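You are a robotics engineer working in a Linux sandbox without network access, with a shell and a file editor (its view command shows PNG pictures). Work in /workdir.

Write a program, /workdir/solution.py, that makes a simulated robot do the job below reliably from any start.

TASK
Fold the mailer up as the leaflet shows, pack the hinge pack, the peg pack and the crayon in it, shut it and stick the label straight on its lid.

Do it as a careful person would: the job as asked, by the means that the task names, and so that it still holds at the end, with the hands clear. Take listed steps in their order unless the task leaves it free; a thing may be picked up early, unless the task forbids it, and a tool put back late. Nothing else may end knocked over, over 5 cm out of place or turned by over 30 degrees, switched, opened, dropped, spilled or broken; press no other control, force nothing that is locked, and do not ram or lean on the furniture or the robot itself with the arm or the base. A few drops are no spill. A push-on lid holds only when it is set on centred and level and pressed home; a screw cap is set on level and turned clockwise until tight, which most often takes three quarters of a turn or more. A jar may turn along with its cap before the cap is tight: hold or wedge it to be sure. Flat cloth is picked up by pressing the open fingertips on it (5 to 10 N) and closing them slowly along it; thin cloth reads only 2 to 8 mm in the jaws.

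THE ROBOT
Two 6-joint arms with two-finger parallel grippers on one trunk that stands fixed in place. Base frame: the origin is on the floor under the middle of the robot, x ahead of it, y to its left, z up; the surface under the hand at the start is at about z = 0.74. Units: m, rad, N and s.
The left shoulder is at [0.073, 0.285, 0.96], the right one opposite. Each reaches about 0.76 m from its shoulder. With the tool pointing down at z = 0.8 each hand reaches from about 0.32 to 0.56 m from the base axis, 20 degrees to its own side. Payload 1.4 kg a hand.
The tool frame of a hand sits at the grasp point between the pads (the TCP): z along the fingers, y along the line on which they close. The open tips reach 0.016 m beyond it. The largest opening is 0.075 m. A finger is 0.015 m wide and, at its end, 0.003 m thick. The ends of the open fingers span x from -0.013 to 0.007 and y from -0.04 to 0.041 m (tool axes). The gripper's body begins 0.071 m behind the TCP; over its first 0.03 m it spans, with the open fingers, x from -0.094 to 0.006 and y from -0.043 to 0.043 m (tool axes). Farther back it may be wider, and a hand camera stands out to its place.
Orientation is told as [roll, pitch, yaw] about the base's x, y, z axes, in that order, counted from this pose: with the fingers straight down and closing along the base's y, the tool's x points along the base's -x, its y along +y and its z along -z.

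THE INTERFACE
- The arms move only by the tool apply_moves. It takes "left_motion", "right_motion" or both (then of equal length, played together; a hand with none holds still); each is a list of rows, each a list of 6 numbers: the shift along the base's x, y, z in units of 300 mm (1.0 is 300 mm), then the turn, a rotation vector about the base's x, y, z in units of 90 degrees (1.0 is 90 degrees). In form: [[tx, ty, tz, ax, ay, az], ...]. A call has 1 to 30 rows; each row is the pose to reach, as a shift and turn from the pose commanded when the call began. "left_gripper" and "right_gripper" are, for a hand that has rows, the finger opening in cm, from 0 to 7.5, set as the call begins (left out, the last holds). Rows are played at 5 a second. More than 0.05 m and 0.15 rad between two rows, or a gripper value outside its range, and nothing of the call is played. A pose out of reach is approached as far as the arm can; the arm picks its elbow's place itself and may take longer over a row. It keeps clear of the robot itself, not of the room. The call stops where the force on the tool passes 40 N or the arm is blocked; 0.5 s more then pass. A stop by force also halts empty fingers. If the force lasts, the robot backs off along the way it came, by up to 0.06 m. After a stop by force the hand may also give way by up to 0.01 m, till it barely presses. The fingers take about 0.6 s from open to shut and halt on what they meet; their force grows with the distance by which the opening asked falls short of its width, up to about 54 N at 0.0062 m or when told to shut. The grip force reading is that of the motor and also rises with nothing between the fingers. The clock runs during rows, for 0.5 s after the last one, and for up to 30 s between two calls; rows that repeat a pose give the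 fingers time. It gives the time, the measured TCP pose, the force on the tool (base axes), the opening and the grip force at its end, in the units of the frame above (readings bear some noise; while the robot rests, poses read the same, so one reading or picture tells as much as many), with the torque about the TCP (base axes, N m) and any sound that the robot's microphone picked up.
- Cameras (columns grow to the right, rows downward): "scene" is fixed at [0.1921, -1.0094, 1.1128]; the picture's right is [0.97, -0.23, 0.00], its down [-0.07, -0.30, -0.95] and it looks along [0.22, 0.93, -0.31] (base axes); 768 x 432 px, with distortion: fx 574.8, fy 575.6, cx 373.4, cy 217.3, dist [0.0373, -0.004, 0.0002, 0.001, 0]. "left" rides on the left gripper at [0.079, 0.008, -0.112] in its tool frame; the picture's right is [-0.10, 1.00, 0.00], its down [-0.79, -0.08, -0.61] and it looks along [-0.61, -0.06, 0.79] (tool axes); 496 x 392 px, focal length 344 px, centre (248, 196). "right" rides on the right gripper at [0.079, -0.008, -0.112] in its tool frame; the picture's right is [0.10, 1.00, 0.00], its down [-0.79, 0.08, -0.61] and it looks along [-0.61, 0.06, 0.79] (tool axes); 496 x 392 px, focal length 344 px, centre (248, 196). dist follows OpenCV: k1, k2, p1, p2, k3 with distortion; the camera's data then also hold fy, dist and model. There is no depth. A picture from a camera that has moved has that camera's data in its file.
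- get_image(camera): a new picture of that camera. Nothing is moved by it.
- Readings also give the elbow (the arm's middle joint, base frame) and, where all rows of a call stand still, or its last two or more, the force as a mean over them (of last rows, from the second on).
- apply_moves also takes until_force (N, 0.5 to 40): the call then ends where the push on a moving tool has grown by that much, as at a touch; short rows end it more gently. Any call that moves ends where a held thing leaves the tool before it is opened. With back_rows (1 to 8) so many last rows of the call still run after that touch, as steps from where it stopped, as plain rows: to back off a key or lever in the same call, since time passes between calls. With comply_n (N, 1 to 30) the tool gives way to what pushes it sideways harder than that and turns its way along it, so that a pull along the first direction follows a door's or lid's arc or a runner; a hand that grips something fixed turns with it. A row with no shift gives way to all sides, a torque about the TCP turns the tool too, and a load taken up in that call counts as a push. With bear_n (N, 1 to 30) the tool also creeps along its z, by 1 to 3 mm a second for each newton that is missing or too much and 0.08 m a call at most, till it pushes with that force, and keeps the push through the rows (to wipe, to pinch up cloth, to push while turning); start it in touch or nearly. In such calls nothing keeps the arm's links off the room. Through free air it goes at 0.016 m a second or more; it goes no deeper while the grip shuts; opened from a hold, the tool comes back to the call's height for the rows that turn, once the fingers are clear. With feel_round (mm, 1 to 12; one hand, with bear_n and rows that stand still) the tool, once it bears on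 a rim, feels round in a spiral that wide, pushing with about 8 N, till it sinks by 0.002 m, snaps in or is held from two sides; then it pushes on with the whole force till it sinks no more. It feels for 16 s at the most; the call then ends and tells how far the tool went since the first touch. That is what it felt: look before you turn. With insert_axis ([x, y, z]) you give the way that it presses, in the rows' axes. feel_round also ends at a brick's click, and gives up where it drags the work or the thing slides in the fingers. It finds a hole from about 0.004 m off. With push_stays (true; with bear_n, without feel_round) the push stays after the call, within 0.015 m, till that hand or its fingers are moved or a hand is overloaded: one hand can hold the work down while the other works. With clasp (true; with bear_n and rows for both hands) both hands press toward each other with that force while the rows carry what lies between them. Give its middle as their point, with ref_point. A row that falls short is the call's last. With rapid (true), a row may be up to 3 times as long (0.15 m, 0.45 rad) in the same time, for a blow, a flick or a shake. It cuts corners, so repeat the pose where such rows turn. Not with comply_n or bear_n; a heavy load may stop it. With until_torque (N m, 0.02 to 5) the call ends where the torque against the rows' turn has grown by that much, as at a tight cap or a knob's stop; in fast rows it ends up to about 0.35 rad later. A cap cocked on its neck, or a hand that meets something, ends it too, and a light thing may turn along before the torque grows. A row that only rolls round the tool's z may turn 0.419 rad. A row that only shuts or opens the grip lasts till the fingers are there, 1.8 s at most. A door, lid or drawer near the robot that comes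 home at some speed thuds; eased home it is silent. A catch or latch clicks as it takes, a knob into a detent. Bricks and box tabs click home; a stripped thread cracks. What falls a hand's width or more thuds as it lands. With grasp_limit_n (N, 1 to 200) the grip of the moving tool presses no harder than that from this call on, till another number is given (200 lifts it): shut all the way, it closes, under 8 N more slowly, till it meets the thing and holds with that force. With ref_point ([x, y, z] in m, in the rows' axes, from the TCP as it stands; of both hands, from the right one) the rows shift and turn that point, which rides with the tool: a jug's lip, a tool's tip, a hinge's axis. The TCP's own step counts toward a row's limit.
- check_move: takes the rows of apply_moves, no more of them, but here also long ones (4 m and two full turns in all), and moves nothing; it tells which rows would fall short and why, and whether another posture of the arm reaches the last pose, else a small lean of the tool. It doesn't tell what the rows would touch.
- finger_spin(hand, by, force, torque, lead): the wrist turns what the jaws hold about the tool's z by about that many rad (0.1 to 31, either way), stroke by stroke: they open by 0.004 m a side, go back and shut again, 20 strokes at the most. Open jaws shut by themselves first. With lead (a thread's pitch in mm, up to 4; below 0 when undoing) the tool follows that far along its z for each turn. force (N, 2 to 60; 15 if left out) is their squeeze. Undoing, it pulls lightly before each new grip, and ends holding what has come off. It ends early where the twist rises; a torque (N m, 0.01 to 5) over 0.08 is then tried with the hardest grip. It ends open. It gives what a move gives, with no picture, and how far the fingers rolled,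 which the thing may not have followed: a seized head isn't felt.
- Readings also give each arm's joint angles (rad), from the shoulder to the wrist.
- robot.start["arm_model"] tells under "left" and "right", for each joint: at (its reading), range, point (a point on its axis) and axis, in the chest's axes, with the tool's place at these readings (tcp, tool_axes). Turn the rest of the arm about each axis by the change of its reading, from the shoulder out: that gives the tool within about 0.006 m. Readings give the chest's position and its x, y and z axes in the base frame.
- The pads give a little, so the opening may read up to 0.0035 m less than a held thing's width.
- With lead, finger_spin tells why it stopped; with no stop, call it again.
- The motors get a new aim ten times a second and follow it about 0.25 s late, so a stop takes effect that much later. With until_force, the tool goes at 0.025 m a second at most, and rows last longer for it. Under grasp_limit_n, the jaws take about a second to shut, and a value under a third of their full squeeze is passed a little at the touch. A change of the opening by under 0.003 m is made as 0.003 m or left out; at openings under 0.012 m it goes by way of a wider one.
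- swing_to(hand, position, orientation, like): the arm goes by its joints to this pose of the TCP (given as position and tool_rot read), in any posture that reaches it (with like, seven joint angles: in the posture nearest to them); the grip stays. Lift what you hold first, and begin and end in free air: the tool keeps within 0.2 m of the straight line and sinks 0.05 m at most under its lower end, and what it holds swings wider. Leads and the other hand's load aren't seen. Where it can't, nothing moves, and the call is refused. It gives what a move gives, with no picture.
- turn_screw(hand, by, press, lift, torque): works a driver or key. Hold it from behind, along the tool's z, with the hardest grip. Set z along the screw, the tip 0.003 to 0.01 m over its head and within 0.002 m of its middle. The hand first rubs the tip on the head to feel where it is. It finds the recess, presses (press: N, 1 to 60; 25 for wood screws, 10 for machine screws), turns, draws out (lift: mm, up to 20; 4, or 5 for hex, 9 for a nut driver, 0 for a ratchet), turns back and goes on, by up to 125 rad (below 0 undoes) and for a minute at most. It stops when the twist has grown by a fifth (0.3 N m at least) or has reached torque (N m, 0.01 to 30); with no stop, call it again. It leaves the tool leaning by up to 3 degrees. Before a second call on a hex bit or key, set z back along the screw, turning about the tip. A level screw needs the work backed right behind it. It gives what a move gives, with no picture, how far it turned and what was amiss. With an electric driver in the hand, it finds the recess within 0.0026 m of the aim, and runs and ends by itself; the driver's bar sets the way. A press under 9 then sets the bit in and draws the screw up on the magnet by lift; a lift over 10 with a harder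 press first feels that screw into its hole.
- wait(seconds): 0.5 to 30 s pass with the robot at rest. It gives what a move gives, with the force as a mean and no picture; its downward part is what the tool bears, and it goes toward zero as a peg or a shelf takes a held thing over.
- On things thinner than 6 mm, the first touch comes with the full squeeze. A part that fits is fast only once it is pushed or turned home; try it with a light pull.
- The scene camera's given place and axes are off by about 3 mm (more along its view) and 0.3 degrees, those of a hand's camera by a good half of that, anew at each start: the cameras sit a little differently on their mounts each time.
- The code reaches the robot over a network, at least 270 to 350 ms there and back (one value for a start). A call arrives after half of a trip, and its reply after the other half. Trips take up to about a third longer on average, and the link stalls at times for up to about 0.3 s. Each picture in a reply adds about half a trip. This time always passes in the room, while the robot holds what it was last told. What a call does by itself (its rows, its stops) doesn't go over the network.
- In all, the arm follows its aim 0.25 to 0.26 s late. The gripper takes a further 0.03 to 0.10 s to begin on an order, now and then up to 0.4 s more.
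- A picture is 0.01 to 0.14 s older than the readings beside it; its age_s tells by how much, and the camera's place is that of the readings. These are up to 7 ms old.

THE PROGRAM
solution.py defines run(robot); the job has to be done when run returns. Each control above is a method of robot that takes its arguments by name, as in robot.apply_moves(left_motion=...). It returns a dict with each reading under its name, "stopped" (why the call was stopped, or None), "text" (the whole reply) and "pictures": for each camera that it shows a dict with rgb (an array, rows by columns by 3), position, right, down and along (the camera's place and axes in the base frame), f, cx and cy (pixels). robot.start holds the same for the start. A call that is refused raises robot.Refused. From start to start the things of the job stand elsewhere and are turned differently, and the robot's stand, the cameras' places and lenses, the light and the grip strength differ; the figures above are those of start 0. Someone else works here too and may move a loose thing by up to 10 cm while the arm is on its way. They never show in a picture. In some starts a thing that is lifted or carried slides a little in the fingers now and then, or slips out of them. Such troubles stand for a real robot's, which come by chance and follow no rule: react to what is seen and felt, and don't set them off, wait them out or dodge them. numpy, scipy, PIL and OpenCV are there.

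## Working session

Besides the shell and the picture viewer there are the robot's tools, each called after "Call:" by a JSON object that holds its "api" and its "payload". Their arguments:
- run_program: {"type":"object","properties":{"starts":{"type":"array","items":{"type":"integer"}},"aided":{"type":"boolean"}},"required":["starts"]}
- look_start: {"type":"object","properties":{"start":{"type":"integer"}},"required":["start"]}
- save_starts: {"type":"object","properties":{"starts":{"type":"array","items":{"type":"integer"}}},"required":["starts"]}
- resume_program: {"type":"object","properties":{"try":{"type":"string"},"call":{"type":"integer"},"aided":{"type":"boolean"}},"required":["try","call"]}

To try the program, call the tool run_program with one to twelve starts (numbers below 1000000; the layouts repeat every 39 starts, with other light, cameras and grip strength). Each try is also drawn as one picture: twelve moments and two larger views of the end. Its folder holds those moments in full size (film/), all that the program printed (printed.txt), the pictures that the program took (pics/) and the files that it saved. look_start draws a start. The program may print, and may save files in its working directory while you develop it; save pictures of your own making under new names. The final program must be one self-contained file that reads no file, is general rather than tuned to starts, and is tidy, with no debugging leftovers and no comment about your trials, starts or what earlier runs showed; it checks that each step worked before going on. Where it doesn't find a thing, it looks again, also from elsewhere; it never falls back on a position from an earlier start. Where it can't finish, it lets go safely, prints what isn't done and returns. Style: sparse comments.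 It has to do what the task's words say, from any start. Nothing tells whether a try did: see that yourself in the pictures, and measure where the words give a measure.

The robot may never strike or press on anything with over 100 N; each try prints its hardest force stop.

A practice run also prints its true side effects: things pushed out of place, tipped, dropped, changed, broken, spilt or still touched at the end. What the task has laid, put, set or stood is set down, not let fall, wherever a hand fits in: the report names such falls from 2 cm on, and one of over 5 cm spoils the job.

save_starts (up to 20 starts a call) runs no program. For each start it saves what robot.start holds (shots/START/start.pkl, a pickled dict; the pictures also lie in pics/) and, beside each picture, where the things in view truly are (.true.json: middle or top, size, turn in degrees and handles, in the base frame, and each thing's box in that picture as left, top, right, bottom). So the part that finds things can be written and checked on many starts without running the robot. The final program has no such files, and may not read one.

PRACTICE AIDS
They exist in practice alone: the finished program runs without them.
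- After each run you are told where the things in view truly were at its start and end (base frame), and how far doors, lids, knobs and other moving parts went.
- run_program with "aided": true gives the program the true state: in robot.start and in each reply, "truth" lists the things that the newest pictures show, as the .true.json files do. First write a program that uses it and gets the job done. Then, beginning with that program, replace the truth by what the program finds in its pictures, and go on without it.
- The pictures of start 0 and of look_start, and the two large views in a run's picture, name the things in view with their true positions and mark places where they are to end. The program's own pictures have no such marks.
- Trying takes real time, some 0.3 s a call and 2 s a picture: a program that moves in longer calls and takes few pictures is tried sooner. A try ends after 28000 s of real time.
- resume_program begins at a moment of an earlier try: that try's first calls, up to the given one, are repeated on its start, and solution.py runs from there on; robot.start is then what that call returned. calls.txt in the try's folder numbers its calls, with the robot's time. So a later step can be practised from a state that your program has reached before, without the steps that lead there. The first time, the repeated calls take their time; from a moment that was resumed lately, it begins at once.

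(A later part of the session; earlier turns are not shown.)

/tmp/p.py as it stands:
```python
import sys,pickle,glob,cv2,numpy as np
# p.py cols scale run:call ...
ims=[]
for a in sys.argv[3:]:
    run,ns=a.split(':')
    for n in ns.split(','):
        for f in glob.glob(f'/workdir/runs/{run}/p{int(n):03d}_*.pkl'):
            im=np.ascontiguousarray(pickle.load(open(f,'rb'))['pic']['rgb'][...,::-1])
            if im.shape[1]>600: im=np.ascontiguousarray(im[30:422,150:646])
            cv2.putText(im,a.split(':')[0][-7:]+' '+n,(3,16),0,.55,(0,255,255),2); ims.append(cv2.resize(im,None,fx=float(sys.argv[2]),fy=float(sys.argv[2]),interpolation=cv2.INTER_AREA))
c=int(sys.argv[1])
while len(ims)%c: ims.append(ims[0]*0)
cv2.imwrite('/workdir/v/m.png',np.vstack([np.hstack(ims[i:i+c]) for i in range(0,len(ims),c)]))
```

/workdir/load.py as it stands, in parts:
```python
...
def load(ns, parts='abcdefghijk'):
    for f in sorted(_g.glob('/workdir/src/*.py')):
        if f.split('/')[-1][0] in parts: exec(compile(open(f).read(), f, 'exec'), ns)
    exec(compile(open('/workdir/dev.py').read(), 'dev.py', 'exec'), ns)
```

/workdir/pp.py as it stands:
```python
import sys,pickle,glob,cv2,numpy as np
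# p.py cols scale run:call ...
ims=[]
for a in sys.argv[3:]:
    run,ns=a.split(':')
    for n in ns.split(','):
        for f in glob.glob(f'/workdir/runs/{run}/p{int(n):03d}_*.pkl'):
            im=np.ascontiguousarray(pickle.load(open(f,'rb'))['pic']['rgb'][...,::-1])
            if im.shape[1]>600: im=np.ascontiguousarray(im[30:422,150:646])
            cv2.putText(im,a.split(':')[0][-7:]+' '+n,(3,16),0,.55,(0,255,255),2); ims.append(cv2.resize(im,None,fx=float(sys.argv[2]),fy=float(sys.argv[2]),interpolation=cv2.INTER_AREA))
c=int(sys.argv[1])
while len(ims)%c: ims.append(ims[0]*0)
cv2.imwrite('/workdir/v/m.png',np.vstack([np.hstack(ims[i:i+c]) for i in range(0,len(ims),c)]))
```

```bash
cd /workdir && cat > /tmp/trk.py <<'EOF'
import pickle,sys
f=open(f'/workdir/runs/{sys.argv[1]}/rec.pkl','rb'); last={}; prev=0
while True:
    try: d=pickle.load(f)
    except EOFError: break
    for n in sys.argv[2:]:
        T=d['T'].get(n); 
        if T is None: continue
        v=([round(x*1e3) for x in T['centre']],T.get('yaw'),T.get('tilt'))
        if last.get(n)!=v: print(d['n'],d['tag'],n,v)
        last[n]=v
EOF
python /tmp/trk.py 064_start13 label; python /tmp/trk.py 064_start14 label; echo; tail -n +27 runs/064_start1/log.txt | grep -v img | cut -c1-130 | tail -32; echo; sed -n '/== raised/,$p' runs/064_start10/log.txt | head -12 | cut -c1-200
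```

```text
2 glance label ([436, -292, 815], -66.0, 0)
340 carry label ([381, -239, 783], -149.0, 70)
355 close label ([381, -239, 782], -149.0, 70)
2 glance label ([419, -262, 815], -86.0, 0)
226 under label ([421, -253, 815], -90.0, 0)

30 near t72 L(-284,86,44) d(0,1,2) F(0,0,0) g71  M302,-48,-85 
31 down t74 L(-285,85,6) d(0,1,2) F(0,0,-0) g71  M302,-48,-85 
32 grip t77 L(-285,84,4) d(0,0,0) F(0,-0,-0) g44  M302,-48,-85 
33 lift t78 L(-286,81,26) d(-1,-3,-4) F(-1,1,-1) g44  M302,-48,-85 
34 carry t81 L(-386,188,44) d(0,1,-1) F(-0,-0,-1) g44  M302,-48,-85 
35 lower t83 L(-386,188,4) d(0,1,2) F(-0,2,1) g44  M302,-48,-85 
36 release t85 L(-385,185,96) d(0,-2,-4) F(-0,1,-0) g65  M302,-48,-85 
   grasp peg pack 10 -1 [467.4 229.8  69. ] 0
   choice (0, 90) 10
37 over t91 L(-271,193,92) d(-0,0,2) F(0,-1,-0) g75  M302,-48,-85 
39 glance t96 L(-372,2,230) d(-1,2,-0) F(-0,-0,-1) g0 R(267,-51,228) d(-0,1,-2) F(1,0,-1) g0  M302,-48,-85 
   grasp peg pack 10 -1 [463.7 230.8  71. ] 0
   choice (0, 90) 10
43 over t104 L(-272,190,94) d(-1,1,4) F(-1,-0,0) g75  M302,-48,-85 
45 glance t109 L(-372,1,229) d(-1,1,-1) F(0,0,0) g0 R(266,-51,229) d(-0,1,-1) F(0,-1,-1) g0  M302,-48,-85 
   grasp peg pack 10 -1 [463.6 230.8  71. ] 0
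   choice (0, 90) 10
49 over t117 L(-272,190,94) d(-1,1,4) F(-0,1,-0) g75  M302,-48,-85 
51 glance t122 L(-372,3,230) d(-1,2,0) F(0,1,0) g0 R(266,-51,229) d(-0,1,-1) F(0,-0,-0) g0  M302,-48,-85 
   grasp peg pack 10 -1 [463.6 230.8  71. ] 0
   choice (0, 90) 10
55 over t130 L(-273,190,94) d(-1,1,4) F(-1,-1,0) g75  M302,-48,-85 
57 glance t136 L(-372,2,231) d(-1,2,1) F(0,-0,1) g0 R(266,-51,229) d(-1,1,-1) F(1,1,1) g0  M302,-48,-85 
   grasp peg pack 10 -1 [463.6 230.8  71. ] 0
   choice (0, 90) 10
61 over t143 L(-272,190,93) d(0,2,3) F(-1,0,1) g75  M302,-48,-85 
63 glance t148 L(-372,2,230) d(-1,2,0) F(-1,1,-1) g0 R(266,-51,229) d(-1,1,-1) F(-0,-0,0) g0  M302,-48,-85 
   grasp peg pack 10 -1 [463.7 230.8  71. ] 0
   choice (0, 90) 10
67 over t156 L(-272,189,93) d(-0,1,3) F(-0,1,0) g75  M302,-48,-85 
69 glance t161 L(-372,3,230) d(-1,3,0) F(0,0,1) g0 R(266,-51,229) d(-1,1,-1) F(1,1,-0) g0  M302,-48,-85 
TROUBLE the peg pack could not be taken up

== raised at call 240, real 1228s
241 over t694 L(-112,16,11) d(19,31,29) F(-0,-1,9) g2 R(239,-11,14) d(-1,1,2) F(0,1,2) g0  M376,-11,-82t1 beL=81 B=57 feL=81 F=90
242 under t696 R(191,-17,12) d(1,-1,0) F(1,1,0) g0  M377,-11,-82 beL=81 B=57 feL=80 F?=90
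243 lower t698 L(-97,15,11) d(17,25,23) F(-1,0,4) g2 R(173,-14,51) d(0,-0,-1) F(-0,1,-1) g0  M365,-18,-88 B=56 F?=90
244 up t702 R(69,-17,100) d(0,0,1) F(0,-1,0) g0  M365,-18,-88 B=56 F=89
   FOLLOW [ -8.7  -1.2 -17.6]
245 open t704 R(88,-18,75) d(-0,1,2) F(0,1,-0) g46  M365,-18,-89 B=56 F?=89
246 over t706 R(112,-37,32) d(-6,4,5) F(-1,1,0) g46  M365,-18,-89 B?=56 F?=89 feR=76
247 down t709 R(92,-23,12) d(2,-1,0) F(1,1,1) g42  M365,-18,-89 B?=56 F=89 feR=71
248 close t712 R(87,-13,20) d(1,-1,-2) F(1,0,-2) g30  M365,-18,-89 B?=56 F=89 feR=78
249 close t713 R(90,-11,25) d(-0,1,-1) F(-1,1,0) g21  M364,-18,-89 B?=56 F=89
250 close t714 R(94,-11,26) d(-1,1,-1) F(-1,1,-2) g12  M364,-18,-89 B?=56 F?=89
```

```bash
cd /workdir && sed -n '/== front/,/== raised/p' runs/064_start10/log.txt | cut -c1-170;  sed -n '/== raised/,$p' runs/064_start13/log.txt | head -5 | cut -c1-170; sed -n '/== raised/,$p' runs/064_start14/log.txt | head -5 | cut -c1-170; sed -n '/== box/,/== packed/p' runs/064_start13/log.txt | tail -22| cut -c1-110;  python pp.py 4 0.65 064_start1:38,40 064_start10:239,238 064_start13:229,300,343,345
```

```text
== front at call 217, real 1123s
   choice 0 10
218 over t638 R(11,-1,84) d(1,1,4) F(1,-2,1) g0  M373,-19,-89 F=86
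219 hold t641 R(15,-7,-1) d(-57,66,64) F(5,-2,29) g0  M373,-19,-89 F=86
   choice -1 8
   choice 52.0 10
220 over t644 L(-95,81,68) d(1,1,3) F(-2,-3,0) g32  M373,-19,-89 F=86
221 down t645 L(-95,81,26) d(0,1,3) F(0,1,-0) g32  M373,-19,-89 F=86
222 pinch t647 L(-95,80,26) d(1,0,3) F(-0,-1,0) g2  M373,-18,-89 F=86
223 raise t652 L(-96,46,37) d(9,14,23) F(-1,-3,10) g2  M373,-18,-89 B=51 F=86
224 ease t655 L(-96,64,35) d(0,-3,3) F(-2,-3,0) g2  M373,-18,-89 B=26 F=86
225 off t657 L(-96,67,69) d(-0,-2,-4) F(0,1,-1) g32  M373,-18,-89 B=23 F=86
   choice -1 10
   choice 74.275 10
226 over t658 L(-93,71,77) d(3,1,4) F(-0,-1,-0) g32  M373,-18,-89 B=23 F=86
227 down t660 L(-95,71,35) d(1,1,4) F(0,-0,1) g32  M373,-18,-89 B=23 F=86
228 pinch t661 L(-95,70,35) d(1,0,4) F(-1,-0,1) g2  M373,-18,-89 B=23 F=86
229 raise t667 L(-96,32,34) d(11,16,26) F(-2,-5,12) g2  M373,-18,-89 B=74 F=86
230 ease t669 L(-96,58,39) d(-0,-2,4) F(-0,-3,1) g2  M373,-18,-89 B=38 F=86
231 off t671 L(-97,61,74) d(-1,-2,-2) F(-0,-2,-1) g32  M373,-18,-89 B=35 F=86
   choice -2 10
   choice 86.0 10
232 over t673 L(-95,63,79) d(1,1,3) F(2,3,1) g32  M373,-18,-89 B=35 F=86
233 down t674 L(-94,63,37) d(1,1,4) F(1,1,1) g32  M373,-18,-89 B=35 F=86
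234 pinch t676 L(-95,63,37) d(1,0,3) F(-1,-0,1) g2  M373,-18,-89 B=35 F=86
235 raise t679 L(-96,26,30) d(12,17,25) F(-2,-3,11) g2  M373,-18,-89 B=85 F=86
236 press t681 L(-98,27,29) d(32,32,42) F(-1,-7,17) g2  M373,-18,-89 B=86 F=86
237 off t683 R(12,-10,78) d(-3,-1,-1) F(0,-1,-2) g0  M375,-18,-89 B=86 F=86
238 look t687 R(194,-69,167) d(-1,1,-3) F(-0,0,-1) g0  M375,-18,-89 B=86 F=86
239 img right M375,-18,-89 B=86 F=86
240 img scene M375,-18,-89 B=86 F=86
   LOOK err [ 0.5 -1.5 -0.1] moved [ 3.   0.  -0.7] score 1.19 
   MEASURE B 86 true 86 
== raised at call 240, real 1228s
== raised at call 233, real 1238s
234 over t660 L(-98,28,28) d(17,50,40) F(1,-4,14) g2 R(240,-10,13) d(0,2,1) F(-0,0,2) g0  M386,76,-91t8 oL=8 B=88 F=85
235 under t662 R(204,-16,6) d(14,-4,-8) F(5,-2,0) g0  M387,80,-91t7 oL=7 B=88 F?=85
236 lower t665 L(-96,29,29) d(8,45,36) F(-4,-3,12) g2 R(174,-15,49) d(4,-6,-8) F(1,-1,-2) g0  M387,83,-92 oR=28 tR=11 iR=10 B=88 F?=85
237 up t669 R(77,-16,97) d(11,1,-4) F(3,-1,0) g0  M387,83,-92 oR=90 tR=14 iR=11 B?=88 F?=85
== raised at call 224, real 1226s
225 over t644 L(-99,31,28) d(15,49,40) F(0,-3,14) g2 R(240,-12,22) d(-0,0,10) F(2,-7,12) g0  M380,96,-90t8 oL=8 F?=86 B=88
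226 under t645 R(221,-1,26) d(32,11,11) F(-0,0,-1) g0 STOP5r force on the tool passed its limit at 40  M392,93,-87t8 oL=8 F?=86 B=86
229  t650 L(-103,32,28) d(12,50,40) F(-1,-4,14) g2 R(209,-8,12) d(19,5,-3) F(8,-4,7) g0  M389,99,-86t7 oL=7 F?=86 iR=-2 tR=-2 oR=-3 B=88
230 lower t653 L(-100,34,28) d(4,46,35) F(-4,-1,9) g2 R(183,-14,47) d(13,-5,-11) F(2,0,-1) g0  M389,102,-88 F?=86 iR=15 tR=27 oR=11 B=89
   grasp crayon 10 1 [ 405.  -425.   125.1] 29
   choice (0, 90) 10
333 aside t881 L(-328,-102,169) d(-2,-0,-1) F(0,-1,-0) g0  M404,-1,-90 B=89 F=89
334 over t886 R(423,3,92) d(-1,1,2) F(-0,-0,0) g75  M404,-1,-90 B?=89 F?=89
335 img right M404,-1,-90 B?=89 F?=89
   SIGHT crayon [2.2 0.6 0. ] [80. 19. 19.]
336 near t888 R(430,7,39) d(-1,0,-3) F(0,0,1) g45  M404,-1,-90 B?=89 F?=89
337 down t890 R(432,8,5) d(0,2,1) F(-1,-1,0) g45  M404,-1,-90 B?=89 F?=89
338 grip t893 R(432,7,4) d(1,1,0) F(0,-0,1) g19  M404,-1,-90 B?=89 F?=89
339 lift t894 R(431,3,26) d(-1,-3,-4) F(-0,2,-1) g19  M404,-1,-90 B?=89 F?=89
340 carry t899 R(54,0,81) d(0,0,1) F(1,-1,-0) g19  M404,-1,-90 B=89 F=89
341 lower t902 R(51,1,8) d(-2,1,3) F(-1,0,0) g19  M404,-1,-90 B=89 F=89
342 release t904 R(53,-2,97) d(-0,-2,-3) F(-1,2,-1) g27  M404,-1,-90 B=89 F=89
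343 img right M404,-1,-90 B=89 F=89
344 look t909 L(-192,-69,169) d(3,1,-1) F(-0,-1,-1) g0 R(195,-71,169) d(-0,-1,-1) F(-0,-0,-0) g0  M404,-1,-90 
345 img left M404,-1,-90 B?=89 F?=89
346 img right M404,-1,-90 B?=89 F?=89
347 img scene M404,-1,-90 B?=89 F?=89
   LOOK err [-1.1 -0.1 -0.2] moved [-0.6 -0.6 -0.3] score 1.49 
   SIGHT crayon [ 1.  -4.7 -1. ] [80. 19. 19.]
   CHECK hinge(-43,1,13) y89 t0 peg p(9,-2,12) y-90 t0 crayo(53,2,12) y-90 t0 label(238,-23,43) y-59 t70
== packed at call 347, real 1720s
```

View /workdir/v/m.png

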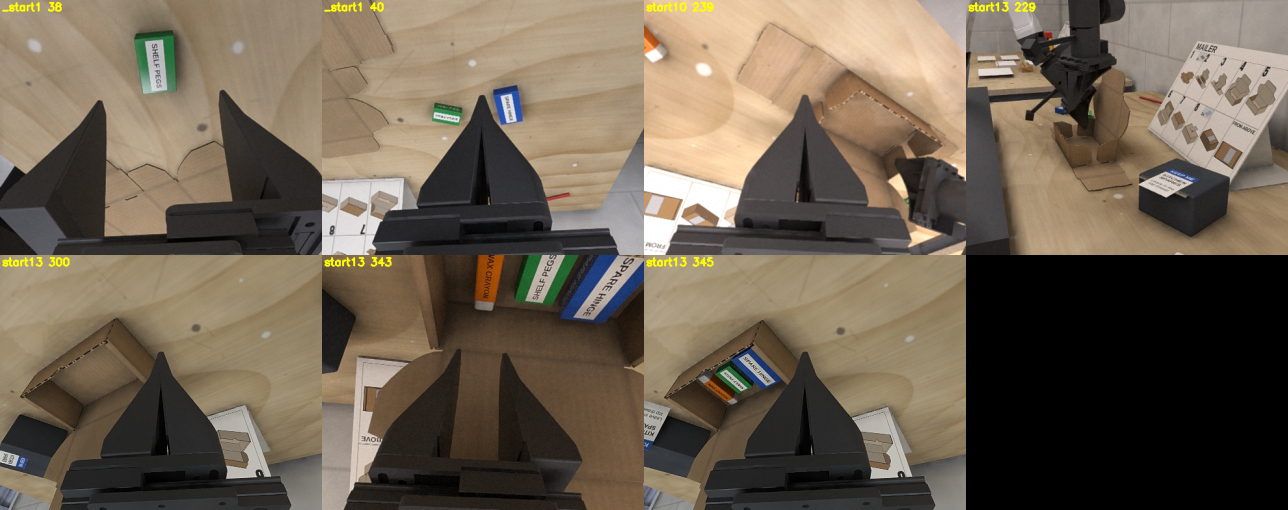

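```bash
cd /workdir && sed -n '/== packed/,$p' runs/064_start15/log.txt | grep -v img | sed -E 's/ (B|F|L|T)\?=/ \1=/g' | cut -c1-175 | tail -24; echo;  sed -n '/== packed/,/== shut/p' runs/064_start17/log.txt | grep -v img | sed -E 's/ (B|F|L|T)\?=/ \1=/g' | cut -c1-175 | tail -13; grep -h "OUT OF" runs/064_start1[05]/log.txt | cut -c1-100; sed -n '/== box/,$p' runs/064_start3/log.txt | grep -v img | tail -7 | cut -c1-120
```

```text
386 sweep t989 L(-63,53,112) d(-1,-13,-7) F(1,-2,-0) g50 R(60,57,111) d(3,26,18) F(0,0,4) g6  M412,-4,-94 F=89 wL=125 B=90 wR=172
387 close t990 L(-61,53,112) d(1,2,-2) F(-0,0,1) g26 R(62,57,111) d(-4,14,18) F(-0,-1,4) g6  M410,-4,-94 F=89 wL=142 B=90 wR=172
388 close t992 L(-63,55,112) d(3,1,2) F(-1,-1,0) g6 R(62,55,111) d(-11,6,19) F(-1,-1,3) g6  M404,-5,-91 F=89 wL=172 B=90 wR=172
389 leave t994 L(-64,56,111) d(10,6,21) F(1,-1,4) g5 R(148,50,110) d(-2,-2,0) F(-1,0,0) g34  M406,-7,-90 F=89 wL=172 B=90 wR=104
390 look t1000 R(195,-70,167) d(0,0,-3) F(-0,-0,-1) g0  M406,-7,-89 F=90 wL=172 B=91 wR=104
   LOOK err [ 1.   3.2 -0. ] moved [8.  0.3 1.3] score 1.65 
393 lean t1004 L(-64,19,103) d(13,16,40) F(2,-0,7) g5  M408,-7,-88t1 F=90 wL=172 B=91 wR=103 L=33
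394 behind t1008 L(-63,20,102) d(9,1,19) F(0,-2,5) g5 R(42,8,187) d(0,1,-2) F(-1,3,1) g50  M409,-7,-88 F=90 wL=172 B=91 wR=103 L=34
395 sweep t1010 L(-64,23,104) d(14,-30,-12) F(0,-5,-1) g5 R(45,-12,172) d(-7,34,17) F(-0,3,6) g49  M410,-7,-88 F=90 wL=172 B=91 wR=103 L=34 T=22
396 sweep t1011 L(-64,22,105) d(5,-23,-18) F(-0,-3,-2) g5 R(44,-17,159) d(-9,28,17) F(-2,5,5) g49  M410,-6,-88 F=90 wL=172 B=91 wR=103 L=33 T=45
397 sweep t1013 L(-63,21,105) d(-5,-9,-19) F(0,-2,-1) g5 R(45,-16,145) d(-9,16,19) F(1,-1,5) g50  M410,-6,-88 F=90 wL=172 B=91 wR=103 L=33 T=66
398 sweep t1014 L(-60,19,105) d(-11,9,-14) F(-1,2,-0) g5 R(46,-7,128) d(-6,-4,12) F(-1,-1,4) g50  M410,-6,-88 F=90 wL=172 B=91 wR=103 L=34 T=94
399 sweep t1016 L(-57,15,105) d(-14,25,-4) F(-2,3,0) g5 R(48,2,120) d(-1,-24,1) F(2,-5,2) g50  M408,-8,-87 F=90 wL=172 B=91 wR=103 L=34 T=113
400 close t1018 L(-62,17,104) d(4,-8,4) F(-1,-3,1) g6 R(47,-1,119) d(0,12,12) F(-0,1,4) g38  M411,-9,-84 F=90 wL=172 B=91 wR=103 L=34 T=116
401 lower t1020 L(-63,10,92) d(3,-5,3) F(-1,-3,2) g6 R(45,-12,100) d(-7,19,19) F(-0,-0,5) g36  M415,-5,-86 F=90 wL=172 B=91 wR=103 L=51 T=116
402 leave t1023 L(-135,13,97) d(0,-2,-3) F(-0,-1,-0) g16 R(45,-28,67) d(-10,14,21) F(0,-3,6) g19  M418,-4,-86 F=90 wL=103 B=91 wR=103 L=82 T=116
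403 open t1025 R(44,-40,71) d(-6,10,10) F(-1,1,1) g44  M402,-9,-92 F=88 wL=103 B=91 wR=103 L=78 T=98
404 open t1026 R(43,-44,72) d(-10,19,17) F(1,-0,4) g58  M395,-11,-95 F=88 wL=103 B=91 wR=103 L=71 T=100
405 press t1030 R(44,-44,69) d(-25,44,49) F(3,-3,22) g57  M395,-11,-95 F=89 wL=103 B=91 wR=103 L=73 T=100
406 ease t1033 R(42,-41,88) d(0,-1,-5) F(-1,1,-2) g58  M395,-11,-95 F=90 wL=103 B=91 wR=103 L=73 T=101
407 look t1038 L(-195,-70,171) d(0,-0,1) F(1,-1,0) g0 R(194,-70,170) d(-1,-0,0) F(0,-1,0) g0  M395,-11,-95 F=90 wL=103 B=91 wR=103 L=73 T=101
   LOOK err [-0.3  1.6 -0. ] moved [-12.3  -5.6  -6. ] score 1.15 
   MEASURE L 72 true 73 
TROUBLE the lid would not stay shut

411 sweep t1050 L(-62,21,103) d(-14,11,-16) F(-1,1,-0) g4 R(46,-9,128) d(-5,-5,11) F(-1,0,5) g51  M408,-10,-86 F=89 wR=103 B=91 wL=172 L=34 T=91
412 sweep t1052 L(-59,17,102) d(-15,27,-6) F(-2,3,-1) g4 R(49,3,118) d(1,-23,-2) F(2,-5,1) g51  M407,-13,-85 F=89 wR=103 B=91 wL=172 L=33 T=114
413 close t1054 L(-63,19,101) d(3,-6,1) F(-1,-2,-0) g4 R(46,-2,118) d(-0,11,11) F(1,2,5) g40  M408,-13,-83 F=89 wR=103 B=91 wL=172 L=34 T=116
414 lower t1056 L(-63,12,91) d(3,-3,1) F(-0,-1,2) g4 R(44,-15,100) d(-8,17,19) F(-0,2,5) g37  M410,-10,-85 F=90 wR=103 B=91 wL=172 L=51 T=116
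415 leave t1060 L(-136,13,97) d(-1,-2,-3) F(-0,-1,0) g16 R(43,-27,70) d(-11,15,24) F(-0,-2,6) g16  M419,-8,-84 F=90 wR=103 B=91 wL=103 L=82 T=113
416 open t1061 R(42,-37,73) d(-9,14,11) F(-1,1,0) g44  M410,-10,-87 F=89 wR=103 B=91 wL=103 L=76 T=100
417 open t1063 R(44,-49,66) d(-8,14,11) F(-1,0,2) g58  M407,-12,-89 F=89 wR=103 B=91 wL=103 L=81 T=97
418 press t1066 R(44,-54,52) d(-24,34,32) F(-0,-1,12) g58  
419 ease t1070 R(43,-42,88) d(1,-2,-4) F(-1,-1,-1) g58  
420 look t1074 L(-195,-70,169) d(0,0,-1) F(0,-0,-0) g0 R(194,-71,170) d(-1,-1,-0) F(-0,-1,0) g0  
   LOOK err [0.1 0.1 0.8] moved [ 4.  -7.7 -0.3] score 1.73 
   MEASURE L 92 true 92 
== shut at call 423, real 2074s
61 drag t163 L(-125,67,-3) d(-3,-32,14) F(-1,-4,4) g0 R(130,-57,4) d(12,57,13) F(2,5,9) g0  right OU
328 near t872 R(442,-180,83) d(-4,-1,41) F(0,-1,0) g45  right OUT OF REACH: row 1 (row M399,-6,-91 F
330 down t875 R(444,-180,40) d(-2,-1,36) F(-1,-1,1) g45  right OUT OF REACH: row 4 (row M399,-6,-91 
335 near t882 R(442,-177,78) d(-4,2,36) F(0,0,1) g45  right OUT OF REACH: row 2 (row M399,-6,-91 F=8
337 down t885 R(443,-180,28) d(-3,-1,24) F(0,-0,-0) g45  right OUT OF REACH: row 4 (row M399,-6,-91 
342 near t892 R(441,-177,79) d(-4,2,37) F(0,-0,0) g45  right OUT OF REACH: row 2 (row M399,-6,-91 F=
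358 near t923 R(431,-174,67) d(-5,3,25) F(0,1,0) g45  right OUT OF REACH: row 3 (row M399,-6,-91 F=8
   grasp crayon 9 1 [ 426.8 -430.9  237. ] 29
   choice (0, 90) 10
313 over t842 R(439,26,94) d(1,1,4) F(0,-1,0) g75  M400,3,-90 F?=89 B?=89
   SIGHT crayon [-0.7  2.  -2. ] [80. 19. 19.]
   grasp crayon -5 1 [ 436.6 -360.8  233. ] 29
   grasp crayon 1 1 [ 436.6 -360.8   53. ] -15
TROUBLE the crayon could not be put aside
```

```bash
cd /workdir; wc -l src/*.py exp.py dev.py build.py; cat exp.py; cat build.py
```

```text
   234 src/a_base.py
    55 src/b_model.py
   241 src/c_look.py
   106 src/ca_things.py
    76 src/cb_track.py
   119 src/d_job.py
   107 src/da_survey.py
   126 src/db_carry.py
   143 src/e_drag.py
   393 src/f_fold.py
    48 src/g_pack.py
   118 src/h_shut.py
   179 src/i_label.py
    25 src/l_main.py
    20 exp.py
   219 dev.py
     6 build.py
  2215 total
CHEAT=False
STOP=None
class Exp(Watch,Labelling): pass
def script(j):
    def A():
        j.bring(True,j.look_at_blank); j.look_at_blank(CLOSE_LOOKS,False)
    def B():
        j.back_ears()
        if j.spot[0]<376: j.raise_back(False)
        j.bring(False,lambda:j.look(sway=25))
    def front(): j.front_wall(); j.front_ears()
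    def packed():
        for n in PACKING: j.pack(n)
        j.report()
    stages=dict(survey=j.survey,A=A,B=B,front=front,raised=lambda:j.raise_back(True),box=j.side_walls,packed=packed,shut=j.shut,done=j.label)
    names=list(stages); at=j.rig.robot.stage
    for n in names[names.index(at)+1 if at else 0:]:
        stages[n](); save(j,n)
        if n==STOP: break
    j.report()
import glob,re
s=''.join(open(f).read() for f in sorted(glob.glob('/workdir/src/*.py')))
s='\n'.join(l for l in s.split('\n') if 'robot.log(' not in l and '# dev' not in l)
s=s.replace(" or hasattr(self, 'dry')","").replace("self.rig.robot.tag = tag","self.last_move = tag")
open('/workdir/v/final.py','w').write(s)
compile(s,'final','exec'); print(len(s.split('\n')),'lines')
```

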